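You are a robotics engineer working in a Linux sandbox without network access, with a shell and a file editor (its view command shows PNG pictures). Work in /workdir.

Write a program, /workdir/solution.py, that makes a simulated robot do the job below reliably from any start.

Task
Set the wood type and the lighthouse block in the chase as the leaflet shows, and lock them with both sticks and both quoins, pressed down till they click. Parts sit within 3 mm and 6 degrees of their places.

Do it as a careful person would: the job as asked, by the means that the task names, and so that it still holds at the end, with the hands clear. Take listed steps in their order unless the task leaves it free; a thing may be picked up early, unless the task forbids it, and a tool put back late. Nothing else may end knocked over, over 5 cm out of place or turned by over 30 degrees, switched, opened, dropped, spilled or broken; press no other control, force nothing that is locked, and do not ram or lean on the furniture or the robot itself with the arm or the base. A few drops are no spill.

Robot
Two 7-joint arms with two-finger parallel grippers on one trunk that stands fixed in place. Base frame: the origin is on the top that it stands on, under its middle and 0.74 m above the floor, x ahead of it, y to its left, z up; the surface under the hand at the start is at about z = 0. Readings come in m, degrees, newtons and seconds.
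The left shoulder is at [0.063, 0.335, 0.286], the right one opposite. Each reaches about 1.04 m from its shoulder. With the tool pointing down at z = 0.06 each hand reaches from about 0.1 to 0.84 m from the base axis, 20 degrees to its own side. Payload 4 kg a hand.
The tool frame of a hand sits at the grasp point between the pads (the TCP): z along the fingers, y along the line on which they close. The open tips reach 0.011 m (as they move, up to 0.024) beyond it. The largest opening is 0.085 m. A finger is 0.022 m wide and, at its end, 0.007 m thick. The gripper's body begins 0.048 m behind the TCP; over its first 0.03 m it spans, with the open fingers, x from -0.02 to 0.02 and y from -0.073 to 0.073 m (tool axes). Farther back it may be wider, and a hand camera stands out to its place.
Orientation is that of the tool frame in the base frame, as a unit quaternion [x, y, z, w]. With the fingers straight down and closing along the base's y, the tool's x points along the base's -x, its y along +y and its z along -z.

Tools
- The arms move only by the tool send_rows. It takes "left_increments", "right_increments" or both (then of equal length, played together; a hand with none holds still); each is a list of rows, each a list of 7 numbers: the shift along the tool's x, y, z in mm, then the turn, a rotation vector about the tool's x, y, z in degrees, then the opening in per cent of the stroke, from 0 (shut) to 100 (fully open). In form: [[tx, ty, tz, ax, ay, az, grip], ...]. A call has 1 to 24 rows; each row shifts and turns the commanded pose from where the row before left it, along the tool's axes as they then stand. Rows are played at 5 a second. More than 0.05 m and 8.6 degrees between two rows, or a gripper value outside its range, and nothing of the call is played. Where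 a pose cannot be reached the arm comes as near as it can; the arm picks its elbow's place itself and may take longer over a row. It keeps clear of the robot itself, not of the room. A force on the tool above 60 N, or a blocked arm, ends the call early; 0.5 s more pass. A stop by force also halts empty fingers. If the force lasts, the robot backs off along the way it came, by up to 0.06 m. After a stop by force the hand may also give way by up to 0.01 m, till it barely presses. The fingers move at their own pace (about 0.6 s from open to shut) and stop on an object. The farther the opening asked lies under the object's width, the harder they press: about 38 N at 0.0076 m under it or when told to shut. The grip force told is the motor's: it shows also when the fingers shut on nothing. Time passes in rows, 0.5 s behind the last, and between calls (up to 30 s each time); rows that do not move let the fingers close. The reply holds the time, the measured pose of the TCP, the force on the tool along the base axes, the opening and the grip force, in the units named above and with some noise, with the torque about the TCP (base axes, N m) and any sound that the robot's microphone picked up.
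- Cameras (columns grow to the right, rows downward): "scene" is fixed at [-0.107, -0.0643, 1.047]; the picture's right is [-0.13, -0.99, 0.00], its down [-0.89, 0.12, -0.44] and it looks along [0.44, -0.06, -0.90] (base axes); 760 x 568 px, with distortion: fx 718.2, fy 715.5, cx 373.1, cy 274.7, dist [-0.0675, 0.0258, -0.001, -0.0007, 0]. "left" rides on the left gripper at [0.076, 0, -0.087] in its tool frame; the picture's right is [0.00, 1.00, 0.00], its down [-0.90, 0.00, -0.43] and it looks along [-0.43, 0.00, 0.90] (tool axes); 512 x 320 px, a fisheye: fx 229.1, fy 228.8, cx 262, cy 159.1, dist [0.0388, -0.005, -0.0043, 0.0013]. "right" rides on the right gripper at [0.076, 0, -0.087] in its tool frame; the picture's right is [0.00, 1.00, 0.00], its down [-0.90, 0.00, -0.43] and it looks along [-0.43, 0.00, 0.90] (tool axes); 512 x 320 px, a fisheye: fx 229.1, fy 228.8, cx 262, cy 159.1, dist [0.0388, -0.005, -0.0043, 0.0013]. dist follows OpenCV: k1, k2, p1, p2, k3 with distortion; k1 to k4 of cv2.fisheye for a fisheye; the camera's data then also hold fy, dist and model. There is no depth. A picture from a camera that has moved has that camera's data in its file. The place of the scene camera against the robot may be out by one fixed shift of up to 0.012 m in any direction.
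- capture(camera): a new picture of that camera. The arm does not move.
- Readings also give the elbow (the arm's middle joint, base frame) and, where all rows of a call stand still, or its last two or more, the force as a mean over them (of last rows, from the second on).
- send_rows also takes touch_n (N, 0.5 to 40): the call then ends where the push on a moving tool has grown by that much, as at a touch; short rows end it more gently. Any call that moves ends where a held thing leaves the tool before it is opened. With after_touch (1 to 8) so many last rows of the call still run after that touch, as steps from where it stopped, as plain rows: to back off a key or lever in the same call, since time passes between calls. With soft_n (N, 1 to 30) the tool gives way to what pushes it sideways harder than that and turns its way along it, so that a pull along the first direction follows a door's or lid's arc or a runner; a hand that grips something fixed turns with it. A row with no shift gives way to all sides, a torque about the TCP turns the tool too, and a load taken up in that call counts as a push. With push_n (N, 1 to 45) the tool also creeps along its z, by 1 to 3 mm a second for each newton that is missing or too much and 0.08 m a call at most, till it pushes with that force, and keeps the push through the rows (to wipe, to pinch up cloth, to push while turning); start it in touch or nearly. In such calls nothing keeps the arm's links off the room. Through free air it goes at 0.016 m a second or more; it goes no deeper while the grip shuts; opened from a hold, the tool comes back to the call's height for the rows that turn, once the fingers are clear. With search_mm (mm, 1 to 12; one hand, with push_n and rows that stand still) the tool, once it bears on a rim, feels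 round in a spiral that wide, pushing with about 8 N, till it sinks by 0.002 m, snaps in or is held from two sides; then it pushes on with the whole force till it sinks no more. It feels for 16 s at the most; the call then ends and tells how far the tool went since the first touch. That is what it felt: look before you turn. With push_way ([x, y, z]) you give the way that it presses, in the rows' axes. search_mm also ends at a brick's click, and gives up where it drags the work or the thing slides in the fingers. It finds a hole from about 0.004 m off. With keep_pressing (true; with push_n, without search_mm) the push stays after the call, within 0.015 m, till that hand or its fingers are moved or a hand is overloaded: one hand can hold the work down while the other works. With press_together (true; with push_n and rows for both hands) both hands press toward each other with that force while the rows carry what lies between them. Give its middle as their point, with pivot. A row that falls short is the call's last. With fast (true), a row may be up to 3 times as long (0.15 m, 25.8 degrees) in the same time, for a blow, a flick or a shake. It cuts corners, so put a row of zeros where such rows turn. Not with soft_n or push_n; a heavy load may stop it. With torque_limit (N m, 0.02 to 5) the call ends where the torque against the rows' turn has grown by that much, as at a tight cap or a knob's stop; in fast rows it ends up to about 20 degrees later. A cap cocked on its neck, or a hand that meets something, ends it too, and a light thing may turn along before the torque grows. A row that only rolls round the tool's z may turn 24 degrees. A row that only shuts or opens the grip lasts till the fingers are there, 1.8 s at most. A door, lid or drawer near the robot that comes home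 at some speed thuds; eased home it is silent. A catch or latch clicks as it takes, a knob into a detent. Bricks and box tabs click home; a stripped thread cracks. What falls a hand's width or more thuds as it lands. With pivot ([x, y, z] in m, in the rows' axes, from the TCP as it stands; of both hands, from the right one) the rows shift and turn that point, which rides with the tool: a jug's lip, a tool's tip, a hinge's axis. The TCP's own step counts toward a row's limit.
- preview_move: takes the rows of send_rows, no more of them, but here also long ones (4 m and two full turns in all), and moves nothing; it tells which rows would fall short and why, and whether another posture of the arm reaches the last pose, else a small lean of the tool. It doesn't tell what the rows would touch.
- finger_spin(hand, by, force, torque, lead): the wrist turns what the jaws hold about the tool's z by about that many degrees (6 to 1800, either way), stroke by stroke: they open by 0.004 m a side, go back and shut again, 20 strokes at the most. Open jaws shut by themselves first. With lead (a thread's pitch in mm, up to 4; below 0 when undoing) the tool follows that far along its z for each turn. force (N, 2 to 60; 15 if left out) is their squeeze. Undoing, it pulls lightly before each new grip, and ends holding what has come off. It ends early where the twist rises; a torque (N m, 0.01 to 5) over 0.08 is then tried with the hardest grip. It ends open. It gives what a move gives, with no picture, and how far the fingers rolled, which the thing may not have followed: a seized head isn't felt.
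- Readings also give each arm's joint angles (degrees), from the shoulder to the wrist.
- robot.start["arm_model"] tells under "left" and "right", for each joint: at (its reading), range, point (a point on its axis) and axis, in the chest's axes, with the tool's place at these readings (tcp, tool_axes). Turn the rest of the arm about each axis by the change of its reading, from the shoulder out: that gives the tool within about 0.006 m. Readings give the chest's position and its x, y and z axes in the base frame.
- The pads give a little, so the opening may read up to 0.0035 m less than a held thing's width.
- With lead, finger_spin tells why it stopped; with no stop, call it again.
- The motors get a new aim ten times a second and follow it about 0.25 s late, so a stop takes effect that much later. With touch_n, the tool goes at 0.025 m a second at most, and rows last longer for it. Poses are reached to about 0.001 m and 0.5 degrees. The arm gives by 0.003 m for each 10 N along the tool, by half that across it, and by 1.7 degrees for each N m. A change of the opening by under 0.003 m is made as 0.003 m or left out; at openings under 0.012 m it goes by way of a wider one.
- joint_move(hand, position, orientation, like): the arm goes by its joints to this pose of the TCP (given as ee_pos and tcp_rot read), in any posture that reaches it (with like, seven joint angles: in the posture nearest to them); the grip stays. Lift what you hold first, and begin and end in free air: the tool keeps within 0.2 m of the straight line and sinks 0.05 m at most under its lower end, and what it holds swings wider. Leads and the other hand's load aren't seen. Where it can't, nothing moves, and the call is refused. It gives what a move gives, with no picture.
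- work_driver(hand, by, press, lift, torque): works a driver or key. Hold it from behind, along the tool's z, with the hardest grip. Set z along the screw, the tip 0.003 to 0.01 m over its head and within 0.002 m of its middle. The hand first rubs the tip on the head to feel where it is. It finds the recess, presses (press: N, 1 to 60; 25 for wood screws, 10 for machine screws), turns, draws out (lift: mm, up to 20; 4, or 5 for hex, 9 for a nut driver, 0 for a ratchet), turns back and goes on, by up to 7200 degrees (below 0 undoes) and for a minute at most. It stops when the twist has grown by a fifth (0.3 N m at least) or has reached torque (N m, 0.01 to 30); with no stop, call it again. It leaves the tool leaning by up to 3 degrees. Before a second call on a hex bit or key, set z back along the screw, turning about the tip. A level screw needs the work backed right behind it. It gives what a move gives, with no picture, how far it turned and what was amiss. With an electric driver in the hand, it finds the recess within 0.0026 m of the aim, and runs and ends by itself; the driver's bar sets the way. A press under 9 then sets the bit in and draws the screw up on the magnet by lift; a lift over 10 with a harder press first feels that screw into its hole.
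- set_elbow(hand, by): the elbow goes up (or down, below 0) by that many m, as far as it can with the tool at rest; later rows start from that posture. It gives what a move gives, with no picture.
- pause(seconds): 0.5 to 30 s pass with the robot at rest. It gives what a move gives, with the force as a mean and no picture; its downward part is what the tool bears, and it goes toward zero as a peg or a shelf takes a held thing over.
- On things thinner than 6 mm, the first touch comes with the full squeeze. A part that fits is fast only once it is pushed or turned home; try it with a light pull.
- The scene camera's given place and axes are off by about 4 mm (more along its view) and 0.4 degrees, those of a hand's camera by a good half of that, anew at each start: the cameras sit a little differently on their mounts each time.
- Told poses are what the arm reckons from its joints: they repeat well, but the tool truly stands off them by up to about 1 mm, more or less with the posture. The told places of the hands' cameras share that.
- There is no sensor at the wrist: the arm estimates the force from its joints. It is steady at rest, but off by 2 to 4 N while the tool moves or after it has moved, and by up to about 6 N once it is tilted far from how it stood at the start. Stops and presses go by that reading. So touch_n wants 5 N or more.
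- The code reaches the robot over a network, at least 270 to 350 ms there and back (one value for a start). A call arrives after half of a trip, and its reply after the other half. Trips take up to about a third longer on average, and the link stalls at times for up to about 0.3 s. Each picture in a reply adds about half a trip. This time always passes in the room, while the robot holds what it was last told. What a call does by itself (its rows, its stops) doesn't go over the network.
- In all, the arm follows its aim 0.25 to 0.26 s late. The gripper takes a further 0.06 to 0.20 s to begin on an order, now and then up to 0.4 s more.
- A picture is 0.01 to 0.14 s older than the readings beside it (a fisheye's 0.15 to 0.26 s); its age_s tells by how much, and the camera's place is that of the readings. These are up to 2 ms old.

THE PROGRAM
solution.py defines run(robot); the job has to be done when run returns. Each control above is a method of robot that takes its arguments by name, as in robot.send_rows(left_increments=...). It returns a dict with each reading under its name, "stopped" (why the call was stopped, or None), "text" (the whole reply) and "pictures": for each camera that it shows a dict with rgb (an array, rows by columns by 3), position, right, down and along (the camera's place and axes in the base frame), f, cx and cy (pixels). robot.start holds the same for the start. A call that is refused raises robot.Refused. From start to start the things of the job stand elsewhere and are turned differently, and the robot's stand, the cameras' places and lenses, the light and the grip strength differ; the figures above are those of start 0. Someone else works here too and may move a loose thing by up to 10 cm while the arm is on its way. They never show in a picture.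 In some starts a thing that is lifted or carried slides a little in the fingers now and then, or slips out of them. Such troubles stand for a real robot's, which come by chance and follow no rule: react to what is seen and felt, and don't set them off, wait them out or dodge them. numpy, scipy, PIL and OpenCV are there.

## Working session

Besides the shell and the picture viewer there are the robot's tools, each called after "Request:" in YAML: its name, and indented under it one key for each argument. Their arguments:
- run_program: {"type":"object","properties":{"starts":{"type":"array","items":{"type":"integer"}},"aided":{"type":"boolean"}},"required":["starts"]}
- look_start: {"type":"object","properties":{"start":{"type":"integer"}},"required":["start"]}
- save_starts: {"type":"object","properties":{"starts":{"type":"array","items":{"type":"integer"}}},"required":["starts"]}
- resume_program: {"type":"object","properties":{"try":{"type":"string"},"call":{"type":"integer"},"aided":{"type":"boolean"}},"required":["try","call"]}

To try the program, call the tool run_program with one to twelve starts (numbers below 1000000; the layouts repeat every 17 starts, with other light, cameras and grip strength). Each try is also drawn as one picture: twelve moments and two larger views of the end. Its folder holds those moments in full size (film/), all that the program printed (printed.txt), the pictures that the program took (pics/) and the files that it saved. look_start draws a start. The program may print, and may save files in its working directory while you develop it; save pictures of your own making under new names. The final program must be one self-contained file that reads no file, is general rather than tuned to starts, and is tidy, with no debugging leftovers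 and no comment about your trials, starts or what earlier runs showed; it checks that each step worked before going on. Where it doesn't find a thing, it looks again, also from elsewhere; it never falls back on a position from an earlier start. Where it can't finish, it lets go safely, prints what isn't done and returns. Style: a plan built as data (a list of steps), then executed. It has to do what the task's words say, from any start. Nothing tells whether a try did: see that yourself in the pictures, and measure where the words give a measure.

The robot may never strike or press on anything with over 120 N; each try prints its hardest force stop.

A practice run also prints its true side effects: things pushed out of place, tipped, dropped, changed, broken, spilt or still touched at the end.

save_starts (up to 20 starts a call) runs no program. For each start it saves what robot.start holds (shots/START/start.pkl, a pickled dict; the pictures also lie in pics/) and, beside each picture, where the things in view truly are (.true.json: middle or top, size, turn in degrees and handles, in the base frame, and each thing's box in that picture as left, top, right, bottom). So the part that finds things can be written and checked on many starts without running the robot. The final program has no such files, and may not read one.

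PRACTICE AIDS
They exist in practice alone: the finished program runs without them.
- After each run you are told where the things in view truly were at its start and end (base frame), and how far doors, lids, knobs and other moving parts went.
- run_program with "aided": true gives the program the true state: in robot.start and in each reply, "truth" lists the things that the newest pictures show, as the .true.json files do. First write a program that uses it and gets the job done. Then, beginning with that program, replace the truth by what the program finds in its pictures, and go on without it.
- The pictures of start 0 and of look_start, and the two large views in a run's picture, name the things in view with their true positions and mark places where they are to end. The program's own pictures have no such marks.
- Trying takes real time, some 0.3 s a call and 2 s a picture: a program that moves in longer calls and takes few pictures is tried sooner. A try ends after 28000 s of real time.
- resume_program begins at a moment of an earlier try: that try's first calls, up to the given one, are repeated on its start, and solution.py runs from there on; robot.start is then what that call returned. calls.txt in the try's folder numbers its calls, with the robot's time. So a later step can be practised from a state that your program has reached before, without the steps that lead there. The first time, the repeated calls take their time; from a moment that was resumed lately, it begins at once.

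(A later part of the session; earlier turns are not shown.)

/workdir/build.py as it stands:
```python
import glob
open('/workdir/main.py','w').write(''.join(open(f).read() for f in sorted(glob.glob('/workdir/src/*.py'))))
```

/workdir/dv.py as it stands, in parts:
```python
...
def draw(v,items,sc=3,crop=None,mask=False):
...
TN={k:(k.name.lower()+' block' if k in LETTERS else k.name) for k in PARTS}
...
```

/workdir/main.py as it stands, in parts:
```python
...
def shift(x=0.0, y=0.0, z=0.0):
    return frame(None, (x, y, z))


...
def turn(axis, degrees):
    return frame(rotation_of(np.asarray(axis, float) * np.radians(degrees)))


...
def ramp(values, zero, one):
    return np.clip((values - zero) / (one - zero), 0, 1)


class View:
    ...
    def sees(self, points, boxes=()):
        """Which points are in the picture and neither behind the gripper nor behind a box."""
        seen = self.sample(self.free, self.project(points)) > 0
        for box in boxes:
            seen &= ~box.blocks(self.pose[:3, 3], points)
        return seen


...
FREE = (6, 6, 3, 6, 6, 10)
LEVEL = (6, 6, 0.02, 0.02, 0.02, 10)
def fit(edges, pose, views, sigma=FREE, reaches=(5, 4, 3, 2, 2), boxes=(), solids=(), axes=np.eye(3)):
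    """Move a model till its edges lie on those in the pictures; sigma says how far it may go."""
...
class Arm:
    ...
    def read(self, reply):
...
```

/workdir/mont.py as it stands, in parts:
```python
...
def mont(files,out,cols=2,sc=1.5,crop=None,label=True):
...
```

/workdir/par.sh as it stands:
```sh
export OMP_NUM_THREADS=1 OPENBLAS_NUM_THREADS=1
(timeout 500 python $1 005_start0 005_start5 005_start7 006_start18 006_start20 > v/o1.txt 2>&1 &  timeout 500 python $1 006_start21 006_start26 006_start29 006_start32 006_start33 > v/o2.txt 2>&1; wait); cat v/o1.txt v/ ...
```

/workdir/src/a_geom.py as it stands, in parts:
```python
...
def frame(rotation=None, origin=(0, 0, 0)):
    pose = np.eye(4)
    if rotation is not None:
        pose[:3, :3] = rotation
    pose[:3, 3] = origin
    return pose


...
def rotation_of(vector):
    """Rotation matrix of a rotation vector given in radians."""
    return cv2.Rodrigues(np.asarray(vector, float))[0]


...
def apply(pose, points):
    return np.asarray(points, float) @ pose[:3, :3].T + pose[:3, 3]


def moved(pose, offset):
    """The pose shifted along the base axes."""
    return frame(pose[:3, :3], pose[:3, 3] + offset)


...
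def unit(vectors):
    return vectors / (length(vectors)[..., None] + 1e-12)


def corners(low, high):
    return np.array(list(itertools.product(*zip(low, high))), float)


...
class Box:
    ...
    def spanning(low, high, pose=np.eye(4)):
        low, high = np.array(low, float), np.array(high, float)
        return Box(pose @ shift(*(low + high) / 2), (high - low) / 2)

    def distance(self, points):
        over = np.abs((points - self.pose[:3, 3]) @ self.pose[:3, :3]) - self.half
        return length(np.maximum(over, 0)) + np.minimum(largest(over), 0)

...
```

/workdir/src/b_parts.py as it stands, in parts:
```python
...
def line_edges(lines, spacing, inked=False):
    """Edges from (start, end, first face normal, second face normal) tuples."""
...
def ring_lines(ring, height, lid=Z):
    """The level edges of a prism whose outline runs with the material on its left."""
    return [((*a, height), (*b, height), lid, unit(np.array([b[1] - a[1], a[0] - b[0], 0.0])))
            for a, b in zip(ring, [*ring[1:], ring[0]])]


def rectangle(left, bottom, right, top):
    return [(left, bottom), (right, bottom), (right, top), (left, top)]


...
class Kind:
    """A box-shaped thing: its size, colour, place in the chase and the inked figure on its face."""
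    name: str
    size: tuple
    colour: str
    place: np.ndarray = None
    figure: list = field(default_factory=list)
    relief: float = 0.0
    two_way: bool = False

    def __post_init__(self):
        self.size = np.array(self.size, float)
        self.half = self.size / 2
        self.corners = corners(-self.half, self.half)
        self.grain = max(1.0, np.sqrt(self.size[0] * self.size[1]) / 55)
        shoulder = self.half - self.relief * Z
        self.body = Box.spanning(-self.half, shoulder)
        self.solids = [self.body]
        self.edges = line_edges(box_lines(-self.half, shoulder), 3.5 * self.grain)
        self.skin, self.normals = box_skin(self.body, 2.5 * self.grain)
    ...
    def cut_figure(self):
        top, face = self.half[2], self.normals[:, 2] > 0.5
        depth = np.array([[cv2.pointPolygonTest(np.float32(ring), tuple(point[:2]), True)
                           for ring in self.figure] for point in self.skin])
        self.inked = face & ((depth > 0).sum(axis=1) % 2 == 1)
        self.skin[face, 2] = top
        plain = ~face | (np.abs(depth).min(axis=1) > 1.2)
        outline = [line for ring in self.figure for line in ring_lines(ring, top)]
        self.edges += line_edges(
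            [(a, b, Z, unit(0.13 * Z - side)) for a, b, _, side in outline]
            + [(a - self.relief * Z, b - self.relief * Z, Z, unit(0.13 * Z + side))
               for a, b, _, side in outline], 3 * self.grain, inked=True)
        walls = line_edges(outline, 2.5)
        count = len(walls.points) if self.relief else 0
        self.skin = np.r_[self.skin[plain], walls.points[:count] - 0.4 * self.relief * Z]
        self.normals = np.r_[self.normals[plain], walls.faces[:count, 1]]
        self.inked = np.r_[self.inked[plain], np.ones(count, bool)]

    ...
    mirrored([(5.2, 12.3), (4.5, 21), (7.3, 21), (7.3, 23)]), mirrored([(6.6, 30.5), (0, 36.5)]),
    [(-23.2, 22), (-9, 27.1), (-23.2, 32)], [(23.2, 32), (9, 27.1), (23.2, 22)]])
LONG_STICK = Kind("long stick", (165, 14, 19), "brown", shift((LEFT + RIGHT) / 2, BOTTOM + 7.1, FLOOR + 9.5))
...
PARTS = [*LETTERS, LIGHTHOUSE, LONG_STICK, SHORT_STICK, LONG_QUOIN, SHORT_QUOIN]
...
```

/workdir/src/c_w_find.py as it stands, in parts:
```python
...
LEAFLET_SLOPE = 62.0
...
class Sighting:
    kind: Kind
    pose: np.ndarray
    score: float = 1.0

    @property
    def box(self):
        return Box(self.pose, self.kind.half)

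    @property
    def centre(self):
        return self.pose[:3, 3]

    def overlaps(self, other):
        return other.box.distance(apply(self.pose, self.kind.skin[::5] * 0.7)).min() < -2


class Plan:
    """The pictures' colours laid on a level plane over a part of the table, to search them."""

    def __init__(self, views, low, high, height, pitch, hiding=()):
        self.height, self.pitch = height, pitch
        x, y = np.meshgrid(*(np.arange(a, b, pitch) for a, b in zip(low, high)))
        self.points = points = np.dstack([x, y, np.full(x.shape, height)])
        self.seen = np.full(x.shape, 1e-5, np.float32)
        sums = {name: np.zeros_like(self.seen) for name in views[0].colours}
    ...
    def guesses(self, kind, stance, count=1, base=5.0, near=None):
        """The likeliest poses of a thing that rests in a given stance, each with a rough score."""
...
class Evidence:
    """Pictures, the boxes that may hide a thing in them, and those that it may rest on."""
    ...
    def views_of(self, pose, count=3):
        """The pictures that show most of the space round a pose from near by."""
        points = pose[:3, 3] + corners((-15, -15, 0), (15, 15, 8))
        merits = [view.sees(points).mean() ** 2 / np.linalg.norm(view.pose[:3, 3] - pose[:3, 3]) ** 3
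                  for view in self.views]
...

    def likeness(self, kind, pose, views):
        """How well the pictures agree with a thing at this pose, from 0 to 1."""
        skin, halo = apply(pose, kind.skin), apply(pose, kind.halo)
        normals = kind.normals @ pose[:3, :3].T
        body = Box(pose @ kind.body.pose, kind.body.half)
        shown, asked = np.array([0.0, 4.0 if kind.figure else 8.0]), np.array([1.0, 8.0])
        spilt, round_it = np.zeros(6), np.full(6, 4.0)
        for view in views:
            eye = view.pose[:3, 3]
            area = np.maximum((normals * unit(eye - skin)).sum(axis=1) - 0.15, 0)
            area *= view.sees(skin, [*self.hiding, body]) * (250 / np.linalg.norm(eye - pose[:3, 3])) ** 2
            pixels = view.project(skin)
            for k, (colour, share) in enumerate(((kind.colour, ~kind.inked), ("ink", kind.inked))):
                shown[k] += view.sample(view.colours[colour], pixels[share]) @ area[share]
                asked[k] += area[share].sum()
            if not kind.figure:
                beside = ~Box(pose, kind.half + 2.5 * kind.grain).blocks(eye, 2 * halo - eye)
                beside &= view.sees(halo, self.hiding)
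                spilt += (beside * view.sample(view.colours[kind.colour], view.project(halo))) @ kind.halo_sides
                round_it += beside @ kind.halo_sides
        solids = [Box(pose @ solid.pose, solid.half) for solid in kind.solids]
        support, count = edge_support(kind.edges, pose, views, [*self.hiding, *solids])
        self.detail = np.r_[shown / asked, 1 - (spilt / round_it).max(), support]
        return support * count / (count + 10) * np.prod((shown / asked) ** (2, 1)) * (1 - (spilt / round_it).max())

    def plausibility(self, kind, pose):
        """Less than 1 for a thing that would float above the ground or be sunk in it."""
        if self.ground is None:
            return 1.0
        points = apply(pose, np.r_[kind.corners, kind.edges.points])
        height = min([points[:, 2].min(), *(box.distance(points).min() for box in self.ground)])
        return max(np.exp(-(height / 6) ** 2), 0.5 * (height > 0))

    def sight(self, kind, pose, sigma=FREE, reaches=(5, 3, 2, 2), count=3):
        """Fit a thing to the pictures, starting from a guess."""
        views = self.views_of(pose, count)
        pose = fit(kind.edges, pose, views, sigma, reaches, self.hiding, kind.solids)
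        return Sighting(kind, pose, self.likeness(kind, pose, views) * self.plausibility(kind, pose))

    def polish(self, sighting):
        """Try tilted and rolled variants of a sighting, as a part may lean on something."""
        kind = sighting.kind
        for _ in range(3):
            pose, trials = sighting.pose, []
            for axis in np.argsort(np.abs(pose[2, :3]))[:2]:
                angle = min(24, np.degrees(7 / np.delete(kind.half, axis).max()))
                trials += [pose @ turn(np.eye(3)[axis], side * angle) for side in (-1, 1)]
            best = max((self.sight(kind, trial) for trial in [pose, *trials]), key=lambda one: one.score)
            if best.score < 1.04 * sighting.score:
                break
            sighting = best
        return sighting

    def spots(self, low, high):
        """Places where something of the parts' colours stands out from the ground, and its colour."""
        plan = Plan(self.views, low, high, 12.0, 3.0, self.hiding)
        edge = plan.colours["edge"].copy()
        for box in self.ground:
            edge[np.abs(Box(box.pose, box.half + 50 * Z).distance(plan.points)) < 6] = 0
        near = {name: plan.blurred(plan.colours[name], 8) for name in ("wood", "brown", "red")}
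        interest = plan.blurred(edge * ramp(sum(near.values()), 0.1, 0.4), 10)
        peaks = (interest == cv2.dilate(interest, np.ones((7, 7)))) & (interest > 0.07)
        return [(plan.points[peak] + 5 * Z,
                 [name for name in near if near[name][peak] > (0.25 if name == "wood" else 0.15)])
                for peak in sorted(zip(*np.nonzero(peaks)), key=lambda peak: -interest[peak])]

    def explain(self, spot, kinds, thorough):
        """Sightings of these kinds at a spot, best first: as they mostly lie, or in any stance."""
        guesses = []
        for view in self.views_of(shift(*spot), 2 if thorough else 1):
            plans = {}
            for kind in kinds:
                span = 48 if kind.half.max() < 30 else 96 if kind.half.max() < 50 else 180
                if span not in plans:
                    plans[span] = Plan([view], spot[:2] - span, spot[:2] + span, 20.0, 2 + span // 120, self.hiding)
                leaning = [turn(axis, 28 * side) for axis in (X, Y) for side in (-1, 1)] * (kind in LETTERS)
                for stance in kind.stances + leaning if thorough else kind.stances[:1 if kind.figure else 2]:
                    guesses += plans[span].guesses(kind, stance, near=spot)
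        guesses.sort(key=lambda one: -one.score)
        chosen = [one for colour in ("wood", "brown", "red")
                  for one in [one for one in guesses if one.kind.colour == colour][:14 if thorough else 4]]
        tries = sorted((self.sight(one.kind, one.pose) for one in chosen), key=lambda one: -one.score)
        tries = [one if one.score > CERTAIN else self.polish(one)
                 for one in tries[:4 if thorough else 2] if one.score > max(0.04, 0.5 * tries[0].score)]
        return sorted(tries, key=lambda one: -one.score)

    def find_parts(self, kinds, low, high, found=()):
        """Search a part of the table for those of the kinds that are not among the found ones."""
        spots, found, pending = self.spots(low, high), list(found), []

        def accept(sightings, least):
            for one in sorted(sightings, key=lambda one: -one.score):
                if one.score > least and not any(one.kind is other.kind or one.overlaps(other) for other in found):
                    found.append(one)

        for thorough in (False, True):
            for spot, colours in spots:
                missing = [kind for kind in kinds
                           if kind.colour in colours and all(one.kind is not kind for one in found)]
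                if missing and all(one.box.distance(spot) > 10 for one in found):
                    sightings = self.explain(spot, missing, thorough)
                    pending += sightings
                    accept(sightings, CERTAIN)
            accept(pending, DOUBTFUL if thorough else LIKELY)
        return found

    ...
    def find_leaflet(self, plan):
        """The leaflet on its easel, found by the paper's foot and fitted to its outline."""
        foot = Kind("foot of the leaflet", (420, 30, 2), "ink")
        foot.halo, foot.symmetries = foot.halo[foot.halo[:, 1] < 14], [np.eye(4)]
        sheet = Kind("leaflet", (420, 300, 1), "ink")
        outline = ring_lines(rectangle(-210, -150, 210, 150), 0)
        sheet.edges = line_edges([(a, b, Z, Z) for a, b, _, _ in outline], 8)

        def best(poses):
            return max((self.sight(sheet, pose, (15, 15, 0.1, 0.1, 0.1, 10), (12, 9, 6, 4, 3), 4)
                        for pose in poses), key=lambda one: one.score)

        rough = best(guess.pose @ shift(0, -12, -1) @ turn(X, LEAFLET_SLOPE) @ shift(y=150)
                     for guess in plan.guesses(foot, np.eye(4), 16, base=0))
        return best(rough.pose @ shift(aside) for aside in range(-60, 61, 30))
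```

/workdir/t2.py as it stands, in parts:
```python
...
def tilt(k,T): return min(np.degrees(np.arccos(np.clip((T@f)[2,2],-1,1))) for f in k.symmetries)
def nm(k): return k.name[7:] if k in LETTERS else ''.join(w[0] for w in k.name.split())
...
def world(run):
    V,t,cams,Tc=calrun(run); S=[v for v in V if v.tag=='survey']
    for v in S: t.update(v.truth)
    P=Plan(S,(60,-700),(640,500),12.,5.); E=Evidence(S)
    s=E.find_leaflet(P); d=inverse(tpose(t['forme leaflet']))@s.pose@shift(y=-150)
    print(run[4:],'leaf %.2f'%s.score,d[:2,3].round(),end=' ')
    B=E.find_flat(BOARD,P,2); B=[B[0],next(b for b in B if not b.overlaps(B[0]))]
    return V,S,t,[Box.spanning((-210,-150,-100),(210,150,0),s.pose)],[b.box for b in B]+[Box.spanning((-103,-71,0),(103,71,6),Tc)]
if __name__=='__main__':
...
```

```bash
cd /workdir && python - <<'EOF'
s=open('src/b_parts.py').read()
s=s.replace('''    two_way: bool = False

''','''    two_way: bool = False
    plain: tuple = (-99, -99, 99, 99)

''')
s=s.replace('''        plain = ~face | (np.abs(depth).min(axis=1) > 1.2)
''','''        within = ((self.skin[:, :2] > self.plain[:2]) & (self.skin[:, :2] < self.plain[2:])).all(axis=1)
        plain = ~face | within & (np.abs(depth).min(axis=1) > 1.2)
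''')
s=s.replace('''(9, 27.1), (23.2, 22)]])''','''(9, 27.1), (23.2, 22)]],
    plain=(-23, -26, 23, 39))''')
s=s.replace('''place in the chase and the inked figure on its face."""''','''place in the chase and the inked figure on its face.

    The figure stands out by relief; plain is the part of the face that bears no finer lines.
    """''')
open('src/b_parts.py','w').write(s)
s=open('src/c_w_find.py').read()
a=s.index('        foot.halo, foot.symmetries')
s=s[:a]+'''        sheet = Kind("leaflet", (420, 300, 1), "ink")
        outline = ring_lines(rectangle(-210, -150, 210, 150), 0)
        sheet.edges = line_edges([(a, b, Z, Z) for a, b, _, _ in outline], 8)
        rising = shift(0, -12, -1) @ turn(X, LEAFLET_SLOPE) @ shift(y=150)
        tries = [self.sight(sheet, guess.pose @ turn(Z, 180) @ rising, (5, 15, 0.1, 0.1, 0.1, 10), (9, 6, 4, 3), 4)
                 for guess in plan.guesses(foot, np.eye(4), 12, base=0)]
        return max(tries, key=lambda one: one.score)
'''
s=s.replace('''"ink")
        sheet = Kind''','''"ink")
        foot.halo = foot.halo[foot.halo[:, 1] > -14]
        sheet = Kind''')
open('src/c_w_find.py','w').write(s)
EOF
python build.py; bash par.sh t2.py; cat > t3.py <<'EOF'
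from t2 import *
for run in sys.argv[1:]:
    V,S,t,hide,gr=world(run); print()
    for k in PARTS:
        vs=[v for v in V if v.tag==TN[k] and TN[k] in v.truth]
        if not vs: continue
        q=vs[0].truth[TN[k]]; E=Evidence(vs,hide,gr); c=np.array(q['centre'])*1000
        R=E.explain(c+(3,-4,0),[o for o in PARTS if o.colour==k.colour],q['tilt']>20 and k.colour=='wood')
        tt=q['tilt'] if k.figure else min(q['tilt'],180-q['tilt'])
        if not R: print(nm(k),'none',end='; '); continue
        s=R[0]; e=np.linalg.norm(s.centre-c)
        o=[r for r in R if r.kind is not s.kind]
        print(nm(k)+('' if s.kind is k else '!='+nm(s.kind)),'%.2f'%s.score+(' d%.0f'%e if e>2 else '')+(' t%.0f/%d'%(tilt(k,s.pose),tt) if abs(tilt(k,s.pose)-tt)>4 else '')+(' (%s %.2f)'%(nm(o[0].kind),o[0].score) if o else ''),end='; ')
    print()
EOF
bash par.sh t3.py | grep -v leaf
```

```text
start0 leaf 0.32 [ -0. -92.] 6s W 0.53; O 0.54; L 0.45; E 0.25 t175/90; D 0.59; I 0.28; T 0.56; lb 0.50; ls 0.58; ss 0.52; lq 0.52; sq 0.41; 
start5 leaf 0.33 [ 36. -96.] 7s W 0.43; O 0.58; L 0.59; E 0.46; D 0.54; I 0.30; T 0.49; lb 0.39 d5; ls 0.41 d4; ss 0.40; lq 0.33 d6; sq 0.38 d5; 
start7 leaf 0.33 [ -1. -93.] 4s W 0.55; O 0.51; L 0.48; E 0.49; D 0.48; I 0.47; T 0.23; lb 0.59; ls 0.59; ss 0.50; lq 0.56; sq 0.54; 
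start18 leaf 0.34 [ -2. -93.] 3s W 0.39; O 0.55; L 0.34; E 0.43; D 0.44; I 0.34; T 0.46; lb 0.45; ls 0.57; ss 0.51; lq 0.55; sq 0.62; 
start20 leaf 0.30 [  2. -94.] 3s W 0.42; O 0.43; L 0.41; E 0.49; D 0.39; I 0.46; T 0.49; lb 0.47; ls 0.62; ss 0.43; lq 0.53; sq 0.51; 
start21 leaf 0.35 [ 35. -93.] 5s W 0.33; O 0.51; L 0.43; E 0.45; D 0.50; I 0.37; T 0.16 d9 t168/90; lb 0.65; ls 0.52 d4; ss 0.57; lq 0.58; sq 0.58; 
start26 leaf 0.32 [-36. -94.] 4s W 0.54; O 0.55; L 0.45; E 0.32; D 0.40; I 0.47; T 0.50; lb 0.31; ls 0.43; ss 0.39; lq 0.63; sq 0.50; 
start29 leaf 0.46 [ -1. -95.] 10s W 0.60; O 0.64; L 0.47; E 0.39; D 0.53; I 0.38; T 0.30 t45/28; lb 0.53; ls 0.38 d5; ss 0.51; lq 0.45; sq 0.47; 
start32 leaf 0.44 [ -3. -93.] 10s W 0.42; O 0.43; L 0.38; E 0.24; D 0.29; I 0.34; T 0.46; lb 0.57; ls 0.58; ss 0.49; lq 0.66; sq 0.49; 
start33 leaf 0.44 [ -0. -94.] 8s W 0.58; O 0.55; L 0.54; E 0.38; D 0.54; I 0.53; T 0.40; lb 0.53; ls 0.53; ss 0.47; lq 0.44; sq 0.51; 
W 0.72; O 0.73 (D 0.44); L 0.60 (E 0.31); E!=L 0.45 (E 0.33); D 0.74; I 0.45 d3; T 0.68; lb 0.73; ls 0.78; ss 0.59; lq 0.74 t85/90; sq 0.53; 
W 0.61; O 0.70 (D 0.43); L!=I 0.37 d5 (T 0.34); E 0.70; D 0.81; 
W 0.66 (E 0.12); O 0.69 (D 0.43); L 0.63; E 0.68; D 0.59 (I 0.37); I 0.65; T 0.51 (E 0.46); lb 0.74; ls 0.43 d3 t63/0; ss 0.67; lq 0.70; sq 0.64; 
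W 0.71; O 0.60; L 0.59 (E 0.32); E 0.54 (L 0.27); D 0.19 d11 (O 0.11); I 0.61 (L 0.30); T 0.44 d3; lb 0.18 d8; ls!=ss 0.64 d38 (ls 0.60); ss 0.73 (ls 0.63); lq 0.58; sq 0.57 t85/90; 
W 0.63; O 0.76 (D 0.46); L 0.61; E 0.62; D 0.62; I 0.67; T 0.75; lb 0.67; ls 0.78; ss 0.71; lq 0.61; sq 0.55; 
W 0.49; O 0.68 (D 0.43); L 0.66; E 0.68; D 0.76; I 0.62; T!=L 0.47 d2 (D 0.32); lb 0.67; ls 0.47 d5; ss 0.63; lq 0.67 t85/90; sq 0.60; 
W 0.71; O 0.68 (D 0.49); L 0.64; E 0.69; D 0.58 d2; I 0.43 d2 t12/0 (L 0.31); T 0.87; lb 0.65; ls 0.33 d5; ss 0.50; lq 0.51 t85/90 (sq 0.40); sq 0.55; 
W 0.77; O 0.72; L 0.61; E 0.46 d2 (L 0.24); D 0.69 (O 0.37); I 0.60; T 0.44 (L 0.43); lb 0.63; ls 0.47 d8; ss 0.48 d4 t78/90; lq 0.64; sq 0.46; 
W 0.65 d2 (E 0.11); O 0.71 (D 0.43); L 0.63; E 0.52 (L 0.51); D 0.59 (O 0.37); I 0.63; T 0.72; lb 0.54; ls 0.79; ss 0.74; lq 0.54 t86/90; sq 0.45; 
W 0.74; O 0.74 (D 0.48); L 0.70; E 0.55 (L 0.36); D 0.66; I 0.74; T 0.62; lb 0.51; ls 0.49 d8 t4/13; ss 0.59; lq 0.60; sq 0.51 t85/90; 
```

```bash
cd /workdir && cat > t1.py <<'EOF'
from t2 import *
ims=[]
for run,k in (('005_start5',LETTER_L),('006_start18',LIGHTHOUSE),('006_start26',LETTER_I),('006_start29',SHORT_STICK),('005_start7',LONG_STICK),('006_start21',LONG_STICK),('006_start26',LONG_STICK),('006_start33',LONG_STICK)):
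    V,S,t,hide,gr=world(run)
    vs=[v for v in V if v.tag==TN[k] and TN[k] in v.truth]
    q=vs[0].truth[TN[k]]; E=Evidence(vs,hide,gr); c=np.array(q['centre'])*1000
    s=E.explain(c+(3,-4,0),[k],False)[0]; print(q['centre'],q['tilt'],s.centre,'%.2f'%s.score)
    r=125 if k is LONG_STICK else 62
    ims+=[draw(v,[(k.edges,s.pose,[])],200/r,(c,r)) for v in vs]
mont.mont(ims,'v/a.png',4,1)
EOF
python t1.py
```

```text
start5 leaf 0.33 [ 36. -96.] [0.316, 0.208, 0.021] 0 [315.93 209.05  20.36] 0.66
start18 leaf 0.34 [ -2. -93.] [0.416, -0.322, 0.021] 0 [ 416.61 -316.83   15.25] 0.18
start26 leaf 0.32 [-36. -94.] [0.334, 0.244, 0.021] 0 [335.96 243.57  19.7 ] 0.43
start29 leaf 0.46 [ -1. -95.] [0.424, -0.478, 0.007] 90 [ 425.35 -480.3     9.47] 0.48
start7 leaf 0.33 [ -1. -93.] [0.207, -0.517, 0.019] 0 [ 208.03 -514.65   17.49] 0.43
start21 leaf 0.35 [ 35. -93.] [0.163, -0.342, 0.019] 0 [ 161.17 -342.1    14.65] 0.47
start26 leaf 0.32 [-36. -94.] [0.2, -0.35, 0.019] 0 [ 199.19 -349.07   13.79] 0.33
start33 leaf 0.44 [ -0. -94.] [0.202, -0.244, 0.018] 13 [ 196.87 -244.22   11.29] 0.49
```

View /workdir/v/a.png

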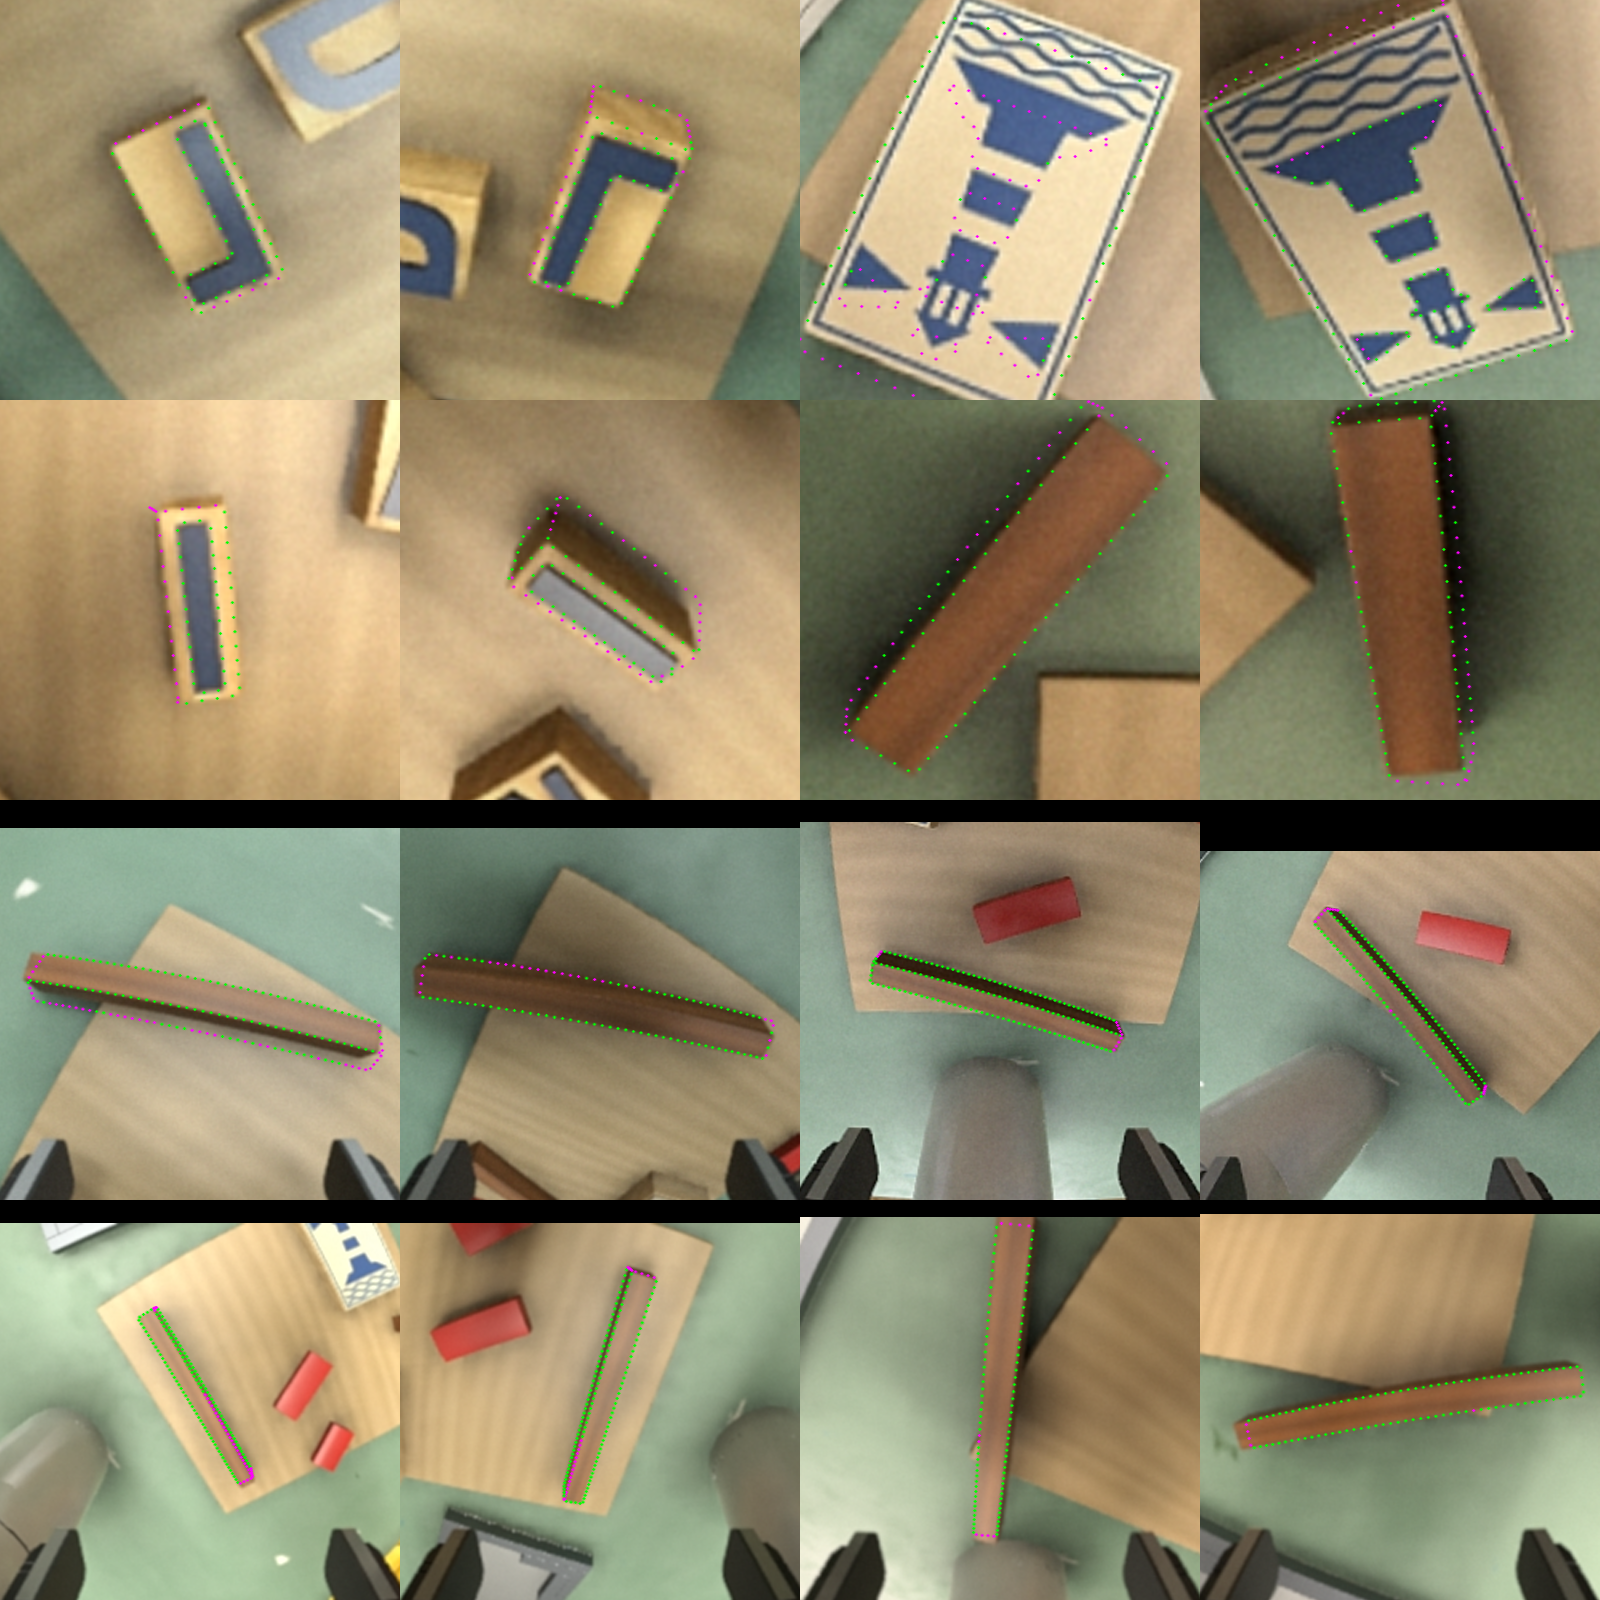

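```bash
cd /workdir && python - <<'EOF'
s=open('src/c_w_find.py').read()
a=s.index('    def plausibility'); b=s.index('    def spots(')
s=s[:a]+'''    def plausibility(self, kind, pose):
        """Less than 1 for a thing that would float, be sunk in the ground or lean on nothing."""
        if self.ground is None:
            return 1.0
        points = apply(pose, np.r_[kind.corners, kind.edges.points, kind.skin[::4]])
        table, step = points[:, 2].min(), min(box.distance(points).min() for box in self.ground)
        lean = ramp(lean_of(pose), 0.3, 1.5) * (0.04 if max(table, step) < 3.5 else 0.2)
        height = min(table, step)
        return max(np.exp(-(height / 6) ** 2), 0.5 * (height > 0)) * (1 - lean)

    def sight(self, kind, pose, sigma=FREE, reaches=(6, 4, 2, 2), count=3):
        """Fit a thing to the pictures, starting from a guess."""
        views = self.views_of(pose, count)
        pose = fit(kind.edges, pose, views, sigma, reaches, self.hiding, kind.solids)
        return Sighting(kind, pose, self.likeness(kind, pose, views) * self.plausibility(kind, pose))

    def resting(self, kind, pose):
        """Sightings of a thing that lies level near this pose, on the table or on a ground box."""
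        ray = self.views_of(pose)[0].pose[:3, 3] - pose[:3, 3]
        bases = {0, *(round(box.top) for box in self.ground if box.distance(pose[:3, 3]) < 35)}
        level = levelled(pose)
        return [self.sight(kind, moved(level, ray / ray[2] * (base + kind.height(level) / 2 - pose[2, 3])), LEVEL)
                for base in bases]

    def polish(self, sighting):
        """Try level, tilted and shifted variants of a sighting, as a part may lean on something."""
        kind = sighting.kind
        for _ in range(4):
            pose = sighting.pose
            ray = unit(self.views_of(pose)[0].pose[:3, 3] - pose[:3, 3])
            trials = [moved(pose, side * 5 * ray) for side in (-1, 0, 1)]
            for axis in np.argsort(np.abs(pose[2, :3]))[:2]:
                angle = min(24, np.degrees(7 / np.delete(kind.half, axis).max()))
                trials += [pose @ turn(np.eye(3)[axis], side * angle) for side in (-1, 1)]
            best = max([sighting, *self.resting(kind, pose), *(self.sight(kind, trial) for trial in trials)],
                       key=lambda one: one.score)
            settled, sighting = best.score < 1.04 * sighting.score, best
            if settled:
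                break
        return sighting

'''+s[b:]
a=s.index('        tries = sorted((self.sight(one.kind, one.pose) for one in chosen)'); b=s.index('    def find_parts(')
s=s[:a]+'''        tries = best_first(
            best_first(self.resting(one.kind, one.pose) + [self.sight(one.kind, one.pose)])[0] for one in chosen)
        return best_first(self.polish(one) for one in tries[:4 if thorough else 2]
                          if one.score > max(0.04, 0.6 * tries[0].score))

'''+s[b:]
s=s.replace('''class Plan:''','''def best_first(sightings):
    return sorted(sightings, key=lambda one: -one.score)


class Plan:''')
s=s.replace("        guesses.sort(key=lambda one: -one.score)\n","        guesses = best_first(guesses)\n").replace("for one in sorted(sightings, key=lambda one: -one.score):","for one in best_first(sightings):")
s=s.replace("        return sorted(tries, key=lambda one: -one.score)\n","        return best_first(tries)\n")
s=s.replace("        return support * count / (count + 10)","        in_view = np.max([view.sees(apply(pose, kind.corners)) for view in views], axis=0).mean()\n        return (0.5 + in_view / 2) * support * count / (count + 10)")
open('src/c_w_find.py','w').write(s)
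s=open('src/a_geom.py').read()
s=s.replace('''def corners(''','''def lean_of(pose):
    """How far a box at this pose is from resting flat on one of its faces."""
    return np.degrees(np.arccos(min(1.0, np.abs(pose[2, :3]).max())))


def levelled(pose):
    """The nearest pose in which a box rests flat."""
    axis = np.abs(pose[2, :3]).argmax()
    up = pose[:3, axis] * np.sign(pose[2, axis])
    return frame(rotation_of(unit(np.cross(up, Z)) * np.radians(lean_of(pose))) @ pose[:3, :3], pose[:3, 3])


def corners(''')
s=s.replace('''    def distance(self, points):''','''    @property
    def top(self):
        return self.pose[2, 3] + np.abs(self.pose[2, :3]) @ self.half

    def distance(self, points):''')
open('src/a_geom.py','w').write(s)
s=open('t2.py').read()
s=s.replace("[b.box for b in B]+[Box.spanning((-103,-71,0),(103,71,6),Tc)]","[Box.spanning((-110,-125,-40),(110,125,4.5),b.pose) for b in B]+[Box.spanning((-103,-71,-30),(103,71,6),Tc)]")
open('t2.py','w').write(s)
EOF
python build.py; bash par.sh t2.py;  bash par.sh t3.py | grep -v leaf
```

```text
start0 leaf 0.16 [ -0. -92.] 12s W 0.57; O 0.55; L 0.47; E 0.23 t180/90; D 0.62; I 0.36; T 0.58; lb 0.52; ls 0.58; ss 0.50; lq 0.51; sq 0.48; 
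start5 leaf 0.20 [ 36. -96.] 14s W 0.41; O 0.60; L 0.60; E 0.48; D 0.57; I 0.31; T 0.50; lb 0.41; ls 0.41 d4; ss 0.39 d4; lq 0.42; sq 0.49; 
start7 leaf 0.20 [ -1. -93.] 9s W 0.56; O 0.56; L 0.48; E 0.53; D 0.46; I 0.48; T 0.23; lb 0.59; ls 0.58; ss 0.50; lq 0.65; sq 0.55; 
start18 leaf 0.21 [ -2. -93.] 7s W 0.39; O 0.58; L 0.38; E 0.46; D 0.51; I 0.38; T 0.47; lb 0.45; ls 0.55; ss 0.55; lq 0.57; sq 0.62; 
start20 leaf 0.19 [  2. -94.] 8s W 0.45; O 0.42; L 0.42; E 0.49; D 0.38; I 0.41; T 0.49; lb 0.49; ls 0.63; ss 0.43; lq 0.64; sq 0.51; 
start21 leaf 0.18 [ 35. -93.] 13s W 0.33; O 0.54; L 0.46; E 0.47; D 0.53; I 0.38; T 0.16; lb 0.65; ls 0.69; ss 0.60; lq 0.64; sq 0.63; 
start26 leaf 0.16 [-36. -94.] 12s W 0.58; O 0.57; L 0.49; E 0.31; D 0.38; I 0.45; T 0.51; lb 0.31; ls 0.53; ss 0.38; lq 0.62; sq 0.57; 
start29 leaf 0.33 [-46. -94.] 20s W 0.57; O 0.63; L 0.52; E 0.40; D 0.51; I 0.38; T 0.30 t45/28; lb 0.53; ls 0.56; ss 0.44; lq 0.55; sq 0.51; 
start32 leaf 0.28 [ -3. -93.] 21s W 0.43; O 0.41; L 0.42; E 0.25; D 0.28; I 0.35; T 0.46; lb 0.53; ls 0.59; ss 0.49; lq 0.66; sq 0.47; 
start33 leaf 0.22 [ -0. -94.] 7s W 0.58; O 0.56; L 0.54; E 0.36; D 0.56; I 0.54; T 0.40; lb 0.54; ls 0.52; ss 0.48; lq 0.45; sq 0.58; 
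W 0.72; O 0.71 (D 0.43); L 0.61; E 0.42 (L 0.36); D 0.73; I 0.63; T 0.70; lb 0.75; ls 0.76; ss 0.59; lq 0.69; sq 0.57; 
W 0.59; O 0.71 (D 0.43); L 0.64; E 0.70; D 0.82; 
W 0.67; O 0.69 (D 0.42); L 0.63; E 0.65; D 0.57 (O 0.35); I 0.66; T 0.50 (E 0.43); lb 0.70; ls 0.72; ss 0.78; lq 0.68; sq 0.64; 
W 0.69; O 0.60; L 0.61; E 0.53; D 0.19 d11 (O 0.14); I 0.62; T 0.62; lb 0.10 d7 (W 0.08); ls 0.57; ss 0.72 (ls 0.63); lq 0.60; sq 0.54; 
W 0.63; O 0.73 (D 0.51); L 0.60; E 0.67; D 0.59; I 0.67; T 0.75; lb 0.70; ls 0.75; ss 0.71; lq 0.63; sq 0.54; 
W 0.47; O 0.67 (D 0.45); L 0.63; E 0.66; D 0.77; I 0.62; T!=L 0.50 (D 0.35); lb 0.66; ls 0.75; ss 0.66; lq 0.70; sq 0.65; 
W 0.70; O 0.68 (D 0.49); L 0.64; E 0.67; D 0.59; I 0.65; T 0.90; lb 0.62; ls 0.40; ss 0.48; lq 0.52 (sq 0.42); sq 0.57; 
W 0.75; O 0.72 (D 0.44); L 0.60; E 0.47; D 0.69; I 0.60; T 0.43 (L 0.34); lb 0.62; ls 0.65; ss 0.62; lq 0.68; sq 0.47; 
W!=L 0.14 d17 (E 0.12); O 0.71; L 0.62; E 0.44 (L 0.42); D 0.58; I 0.63; T 0.72; lb 0.69; ls 0.82; ss 0.83; lq 0.59; sq 0.63; 
W 0.74; O 0.74 (D 0.48); L 0.70; E 0.56; D 0.66; I 0.73; T 0.62; lb 0.61; ls 0.68; ss 0.59; lq 0.60; sq 0.53; 
```

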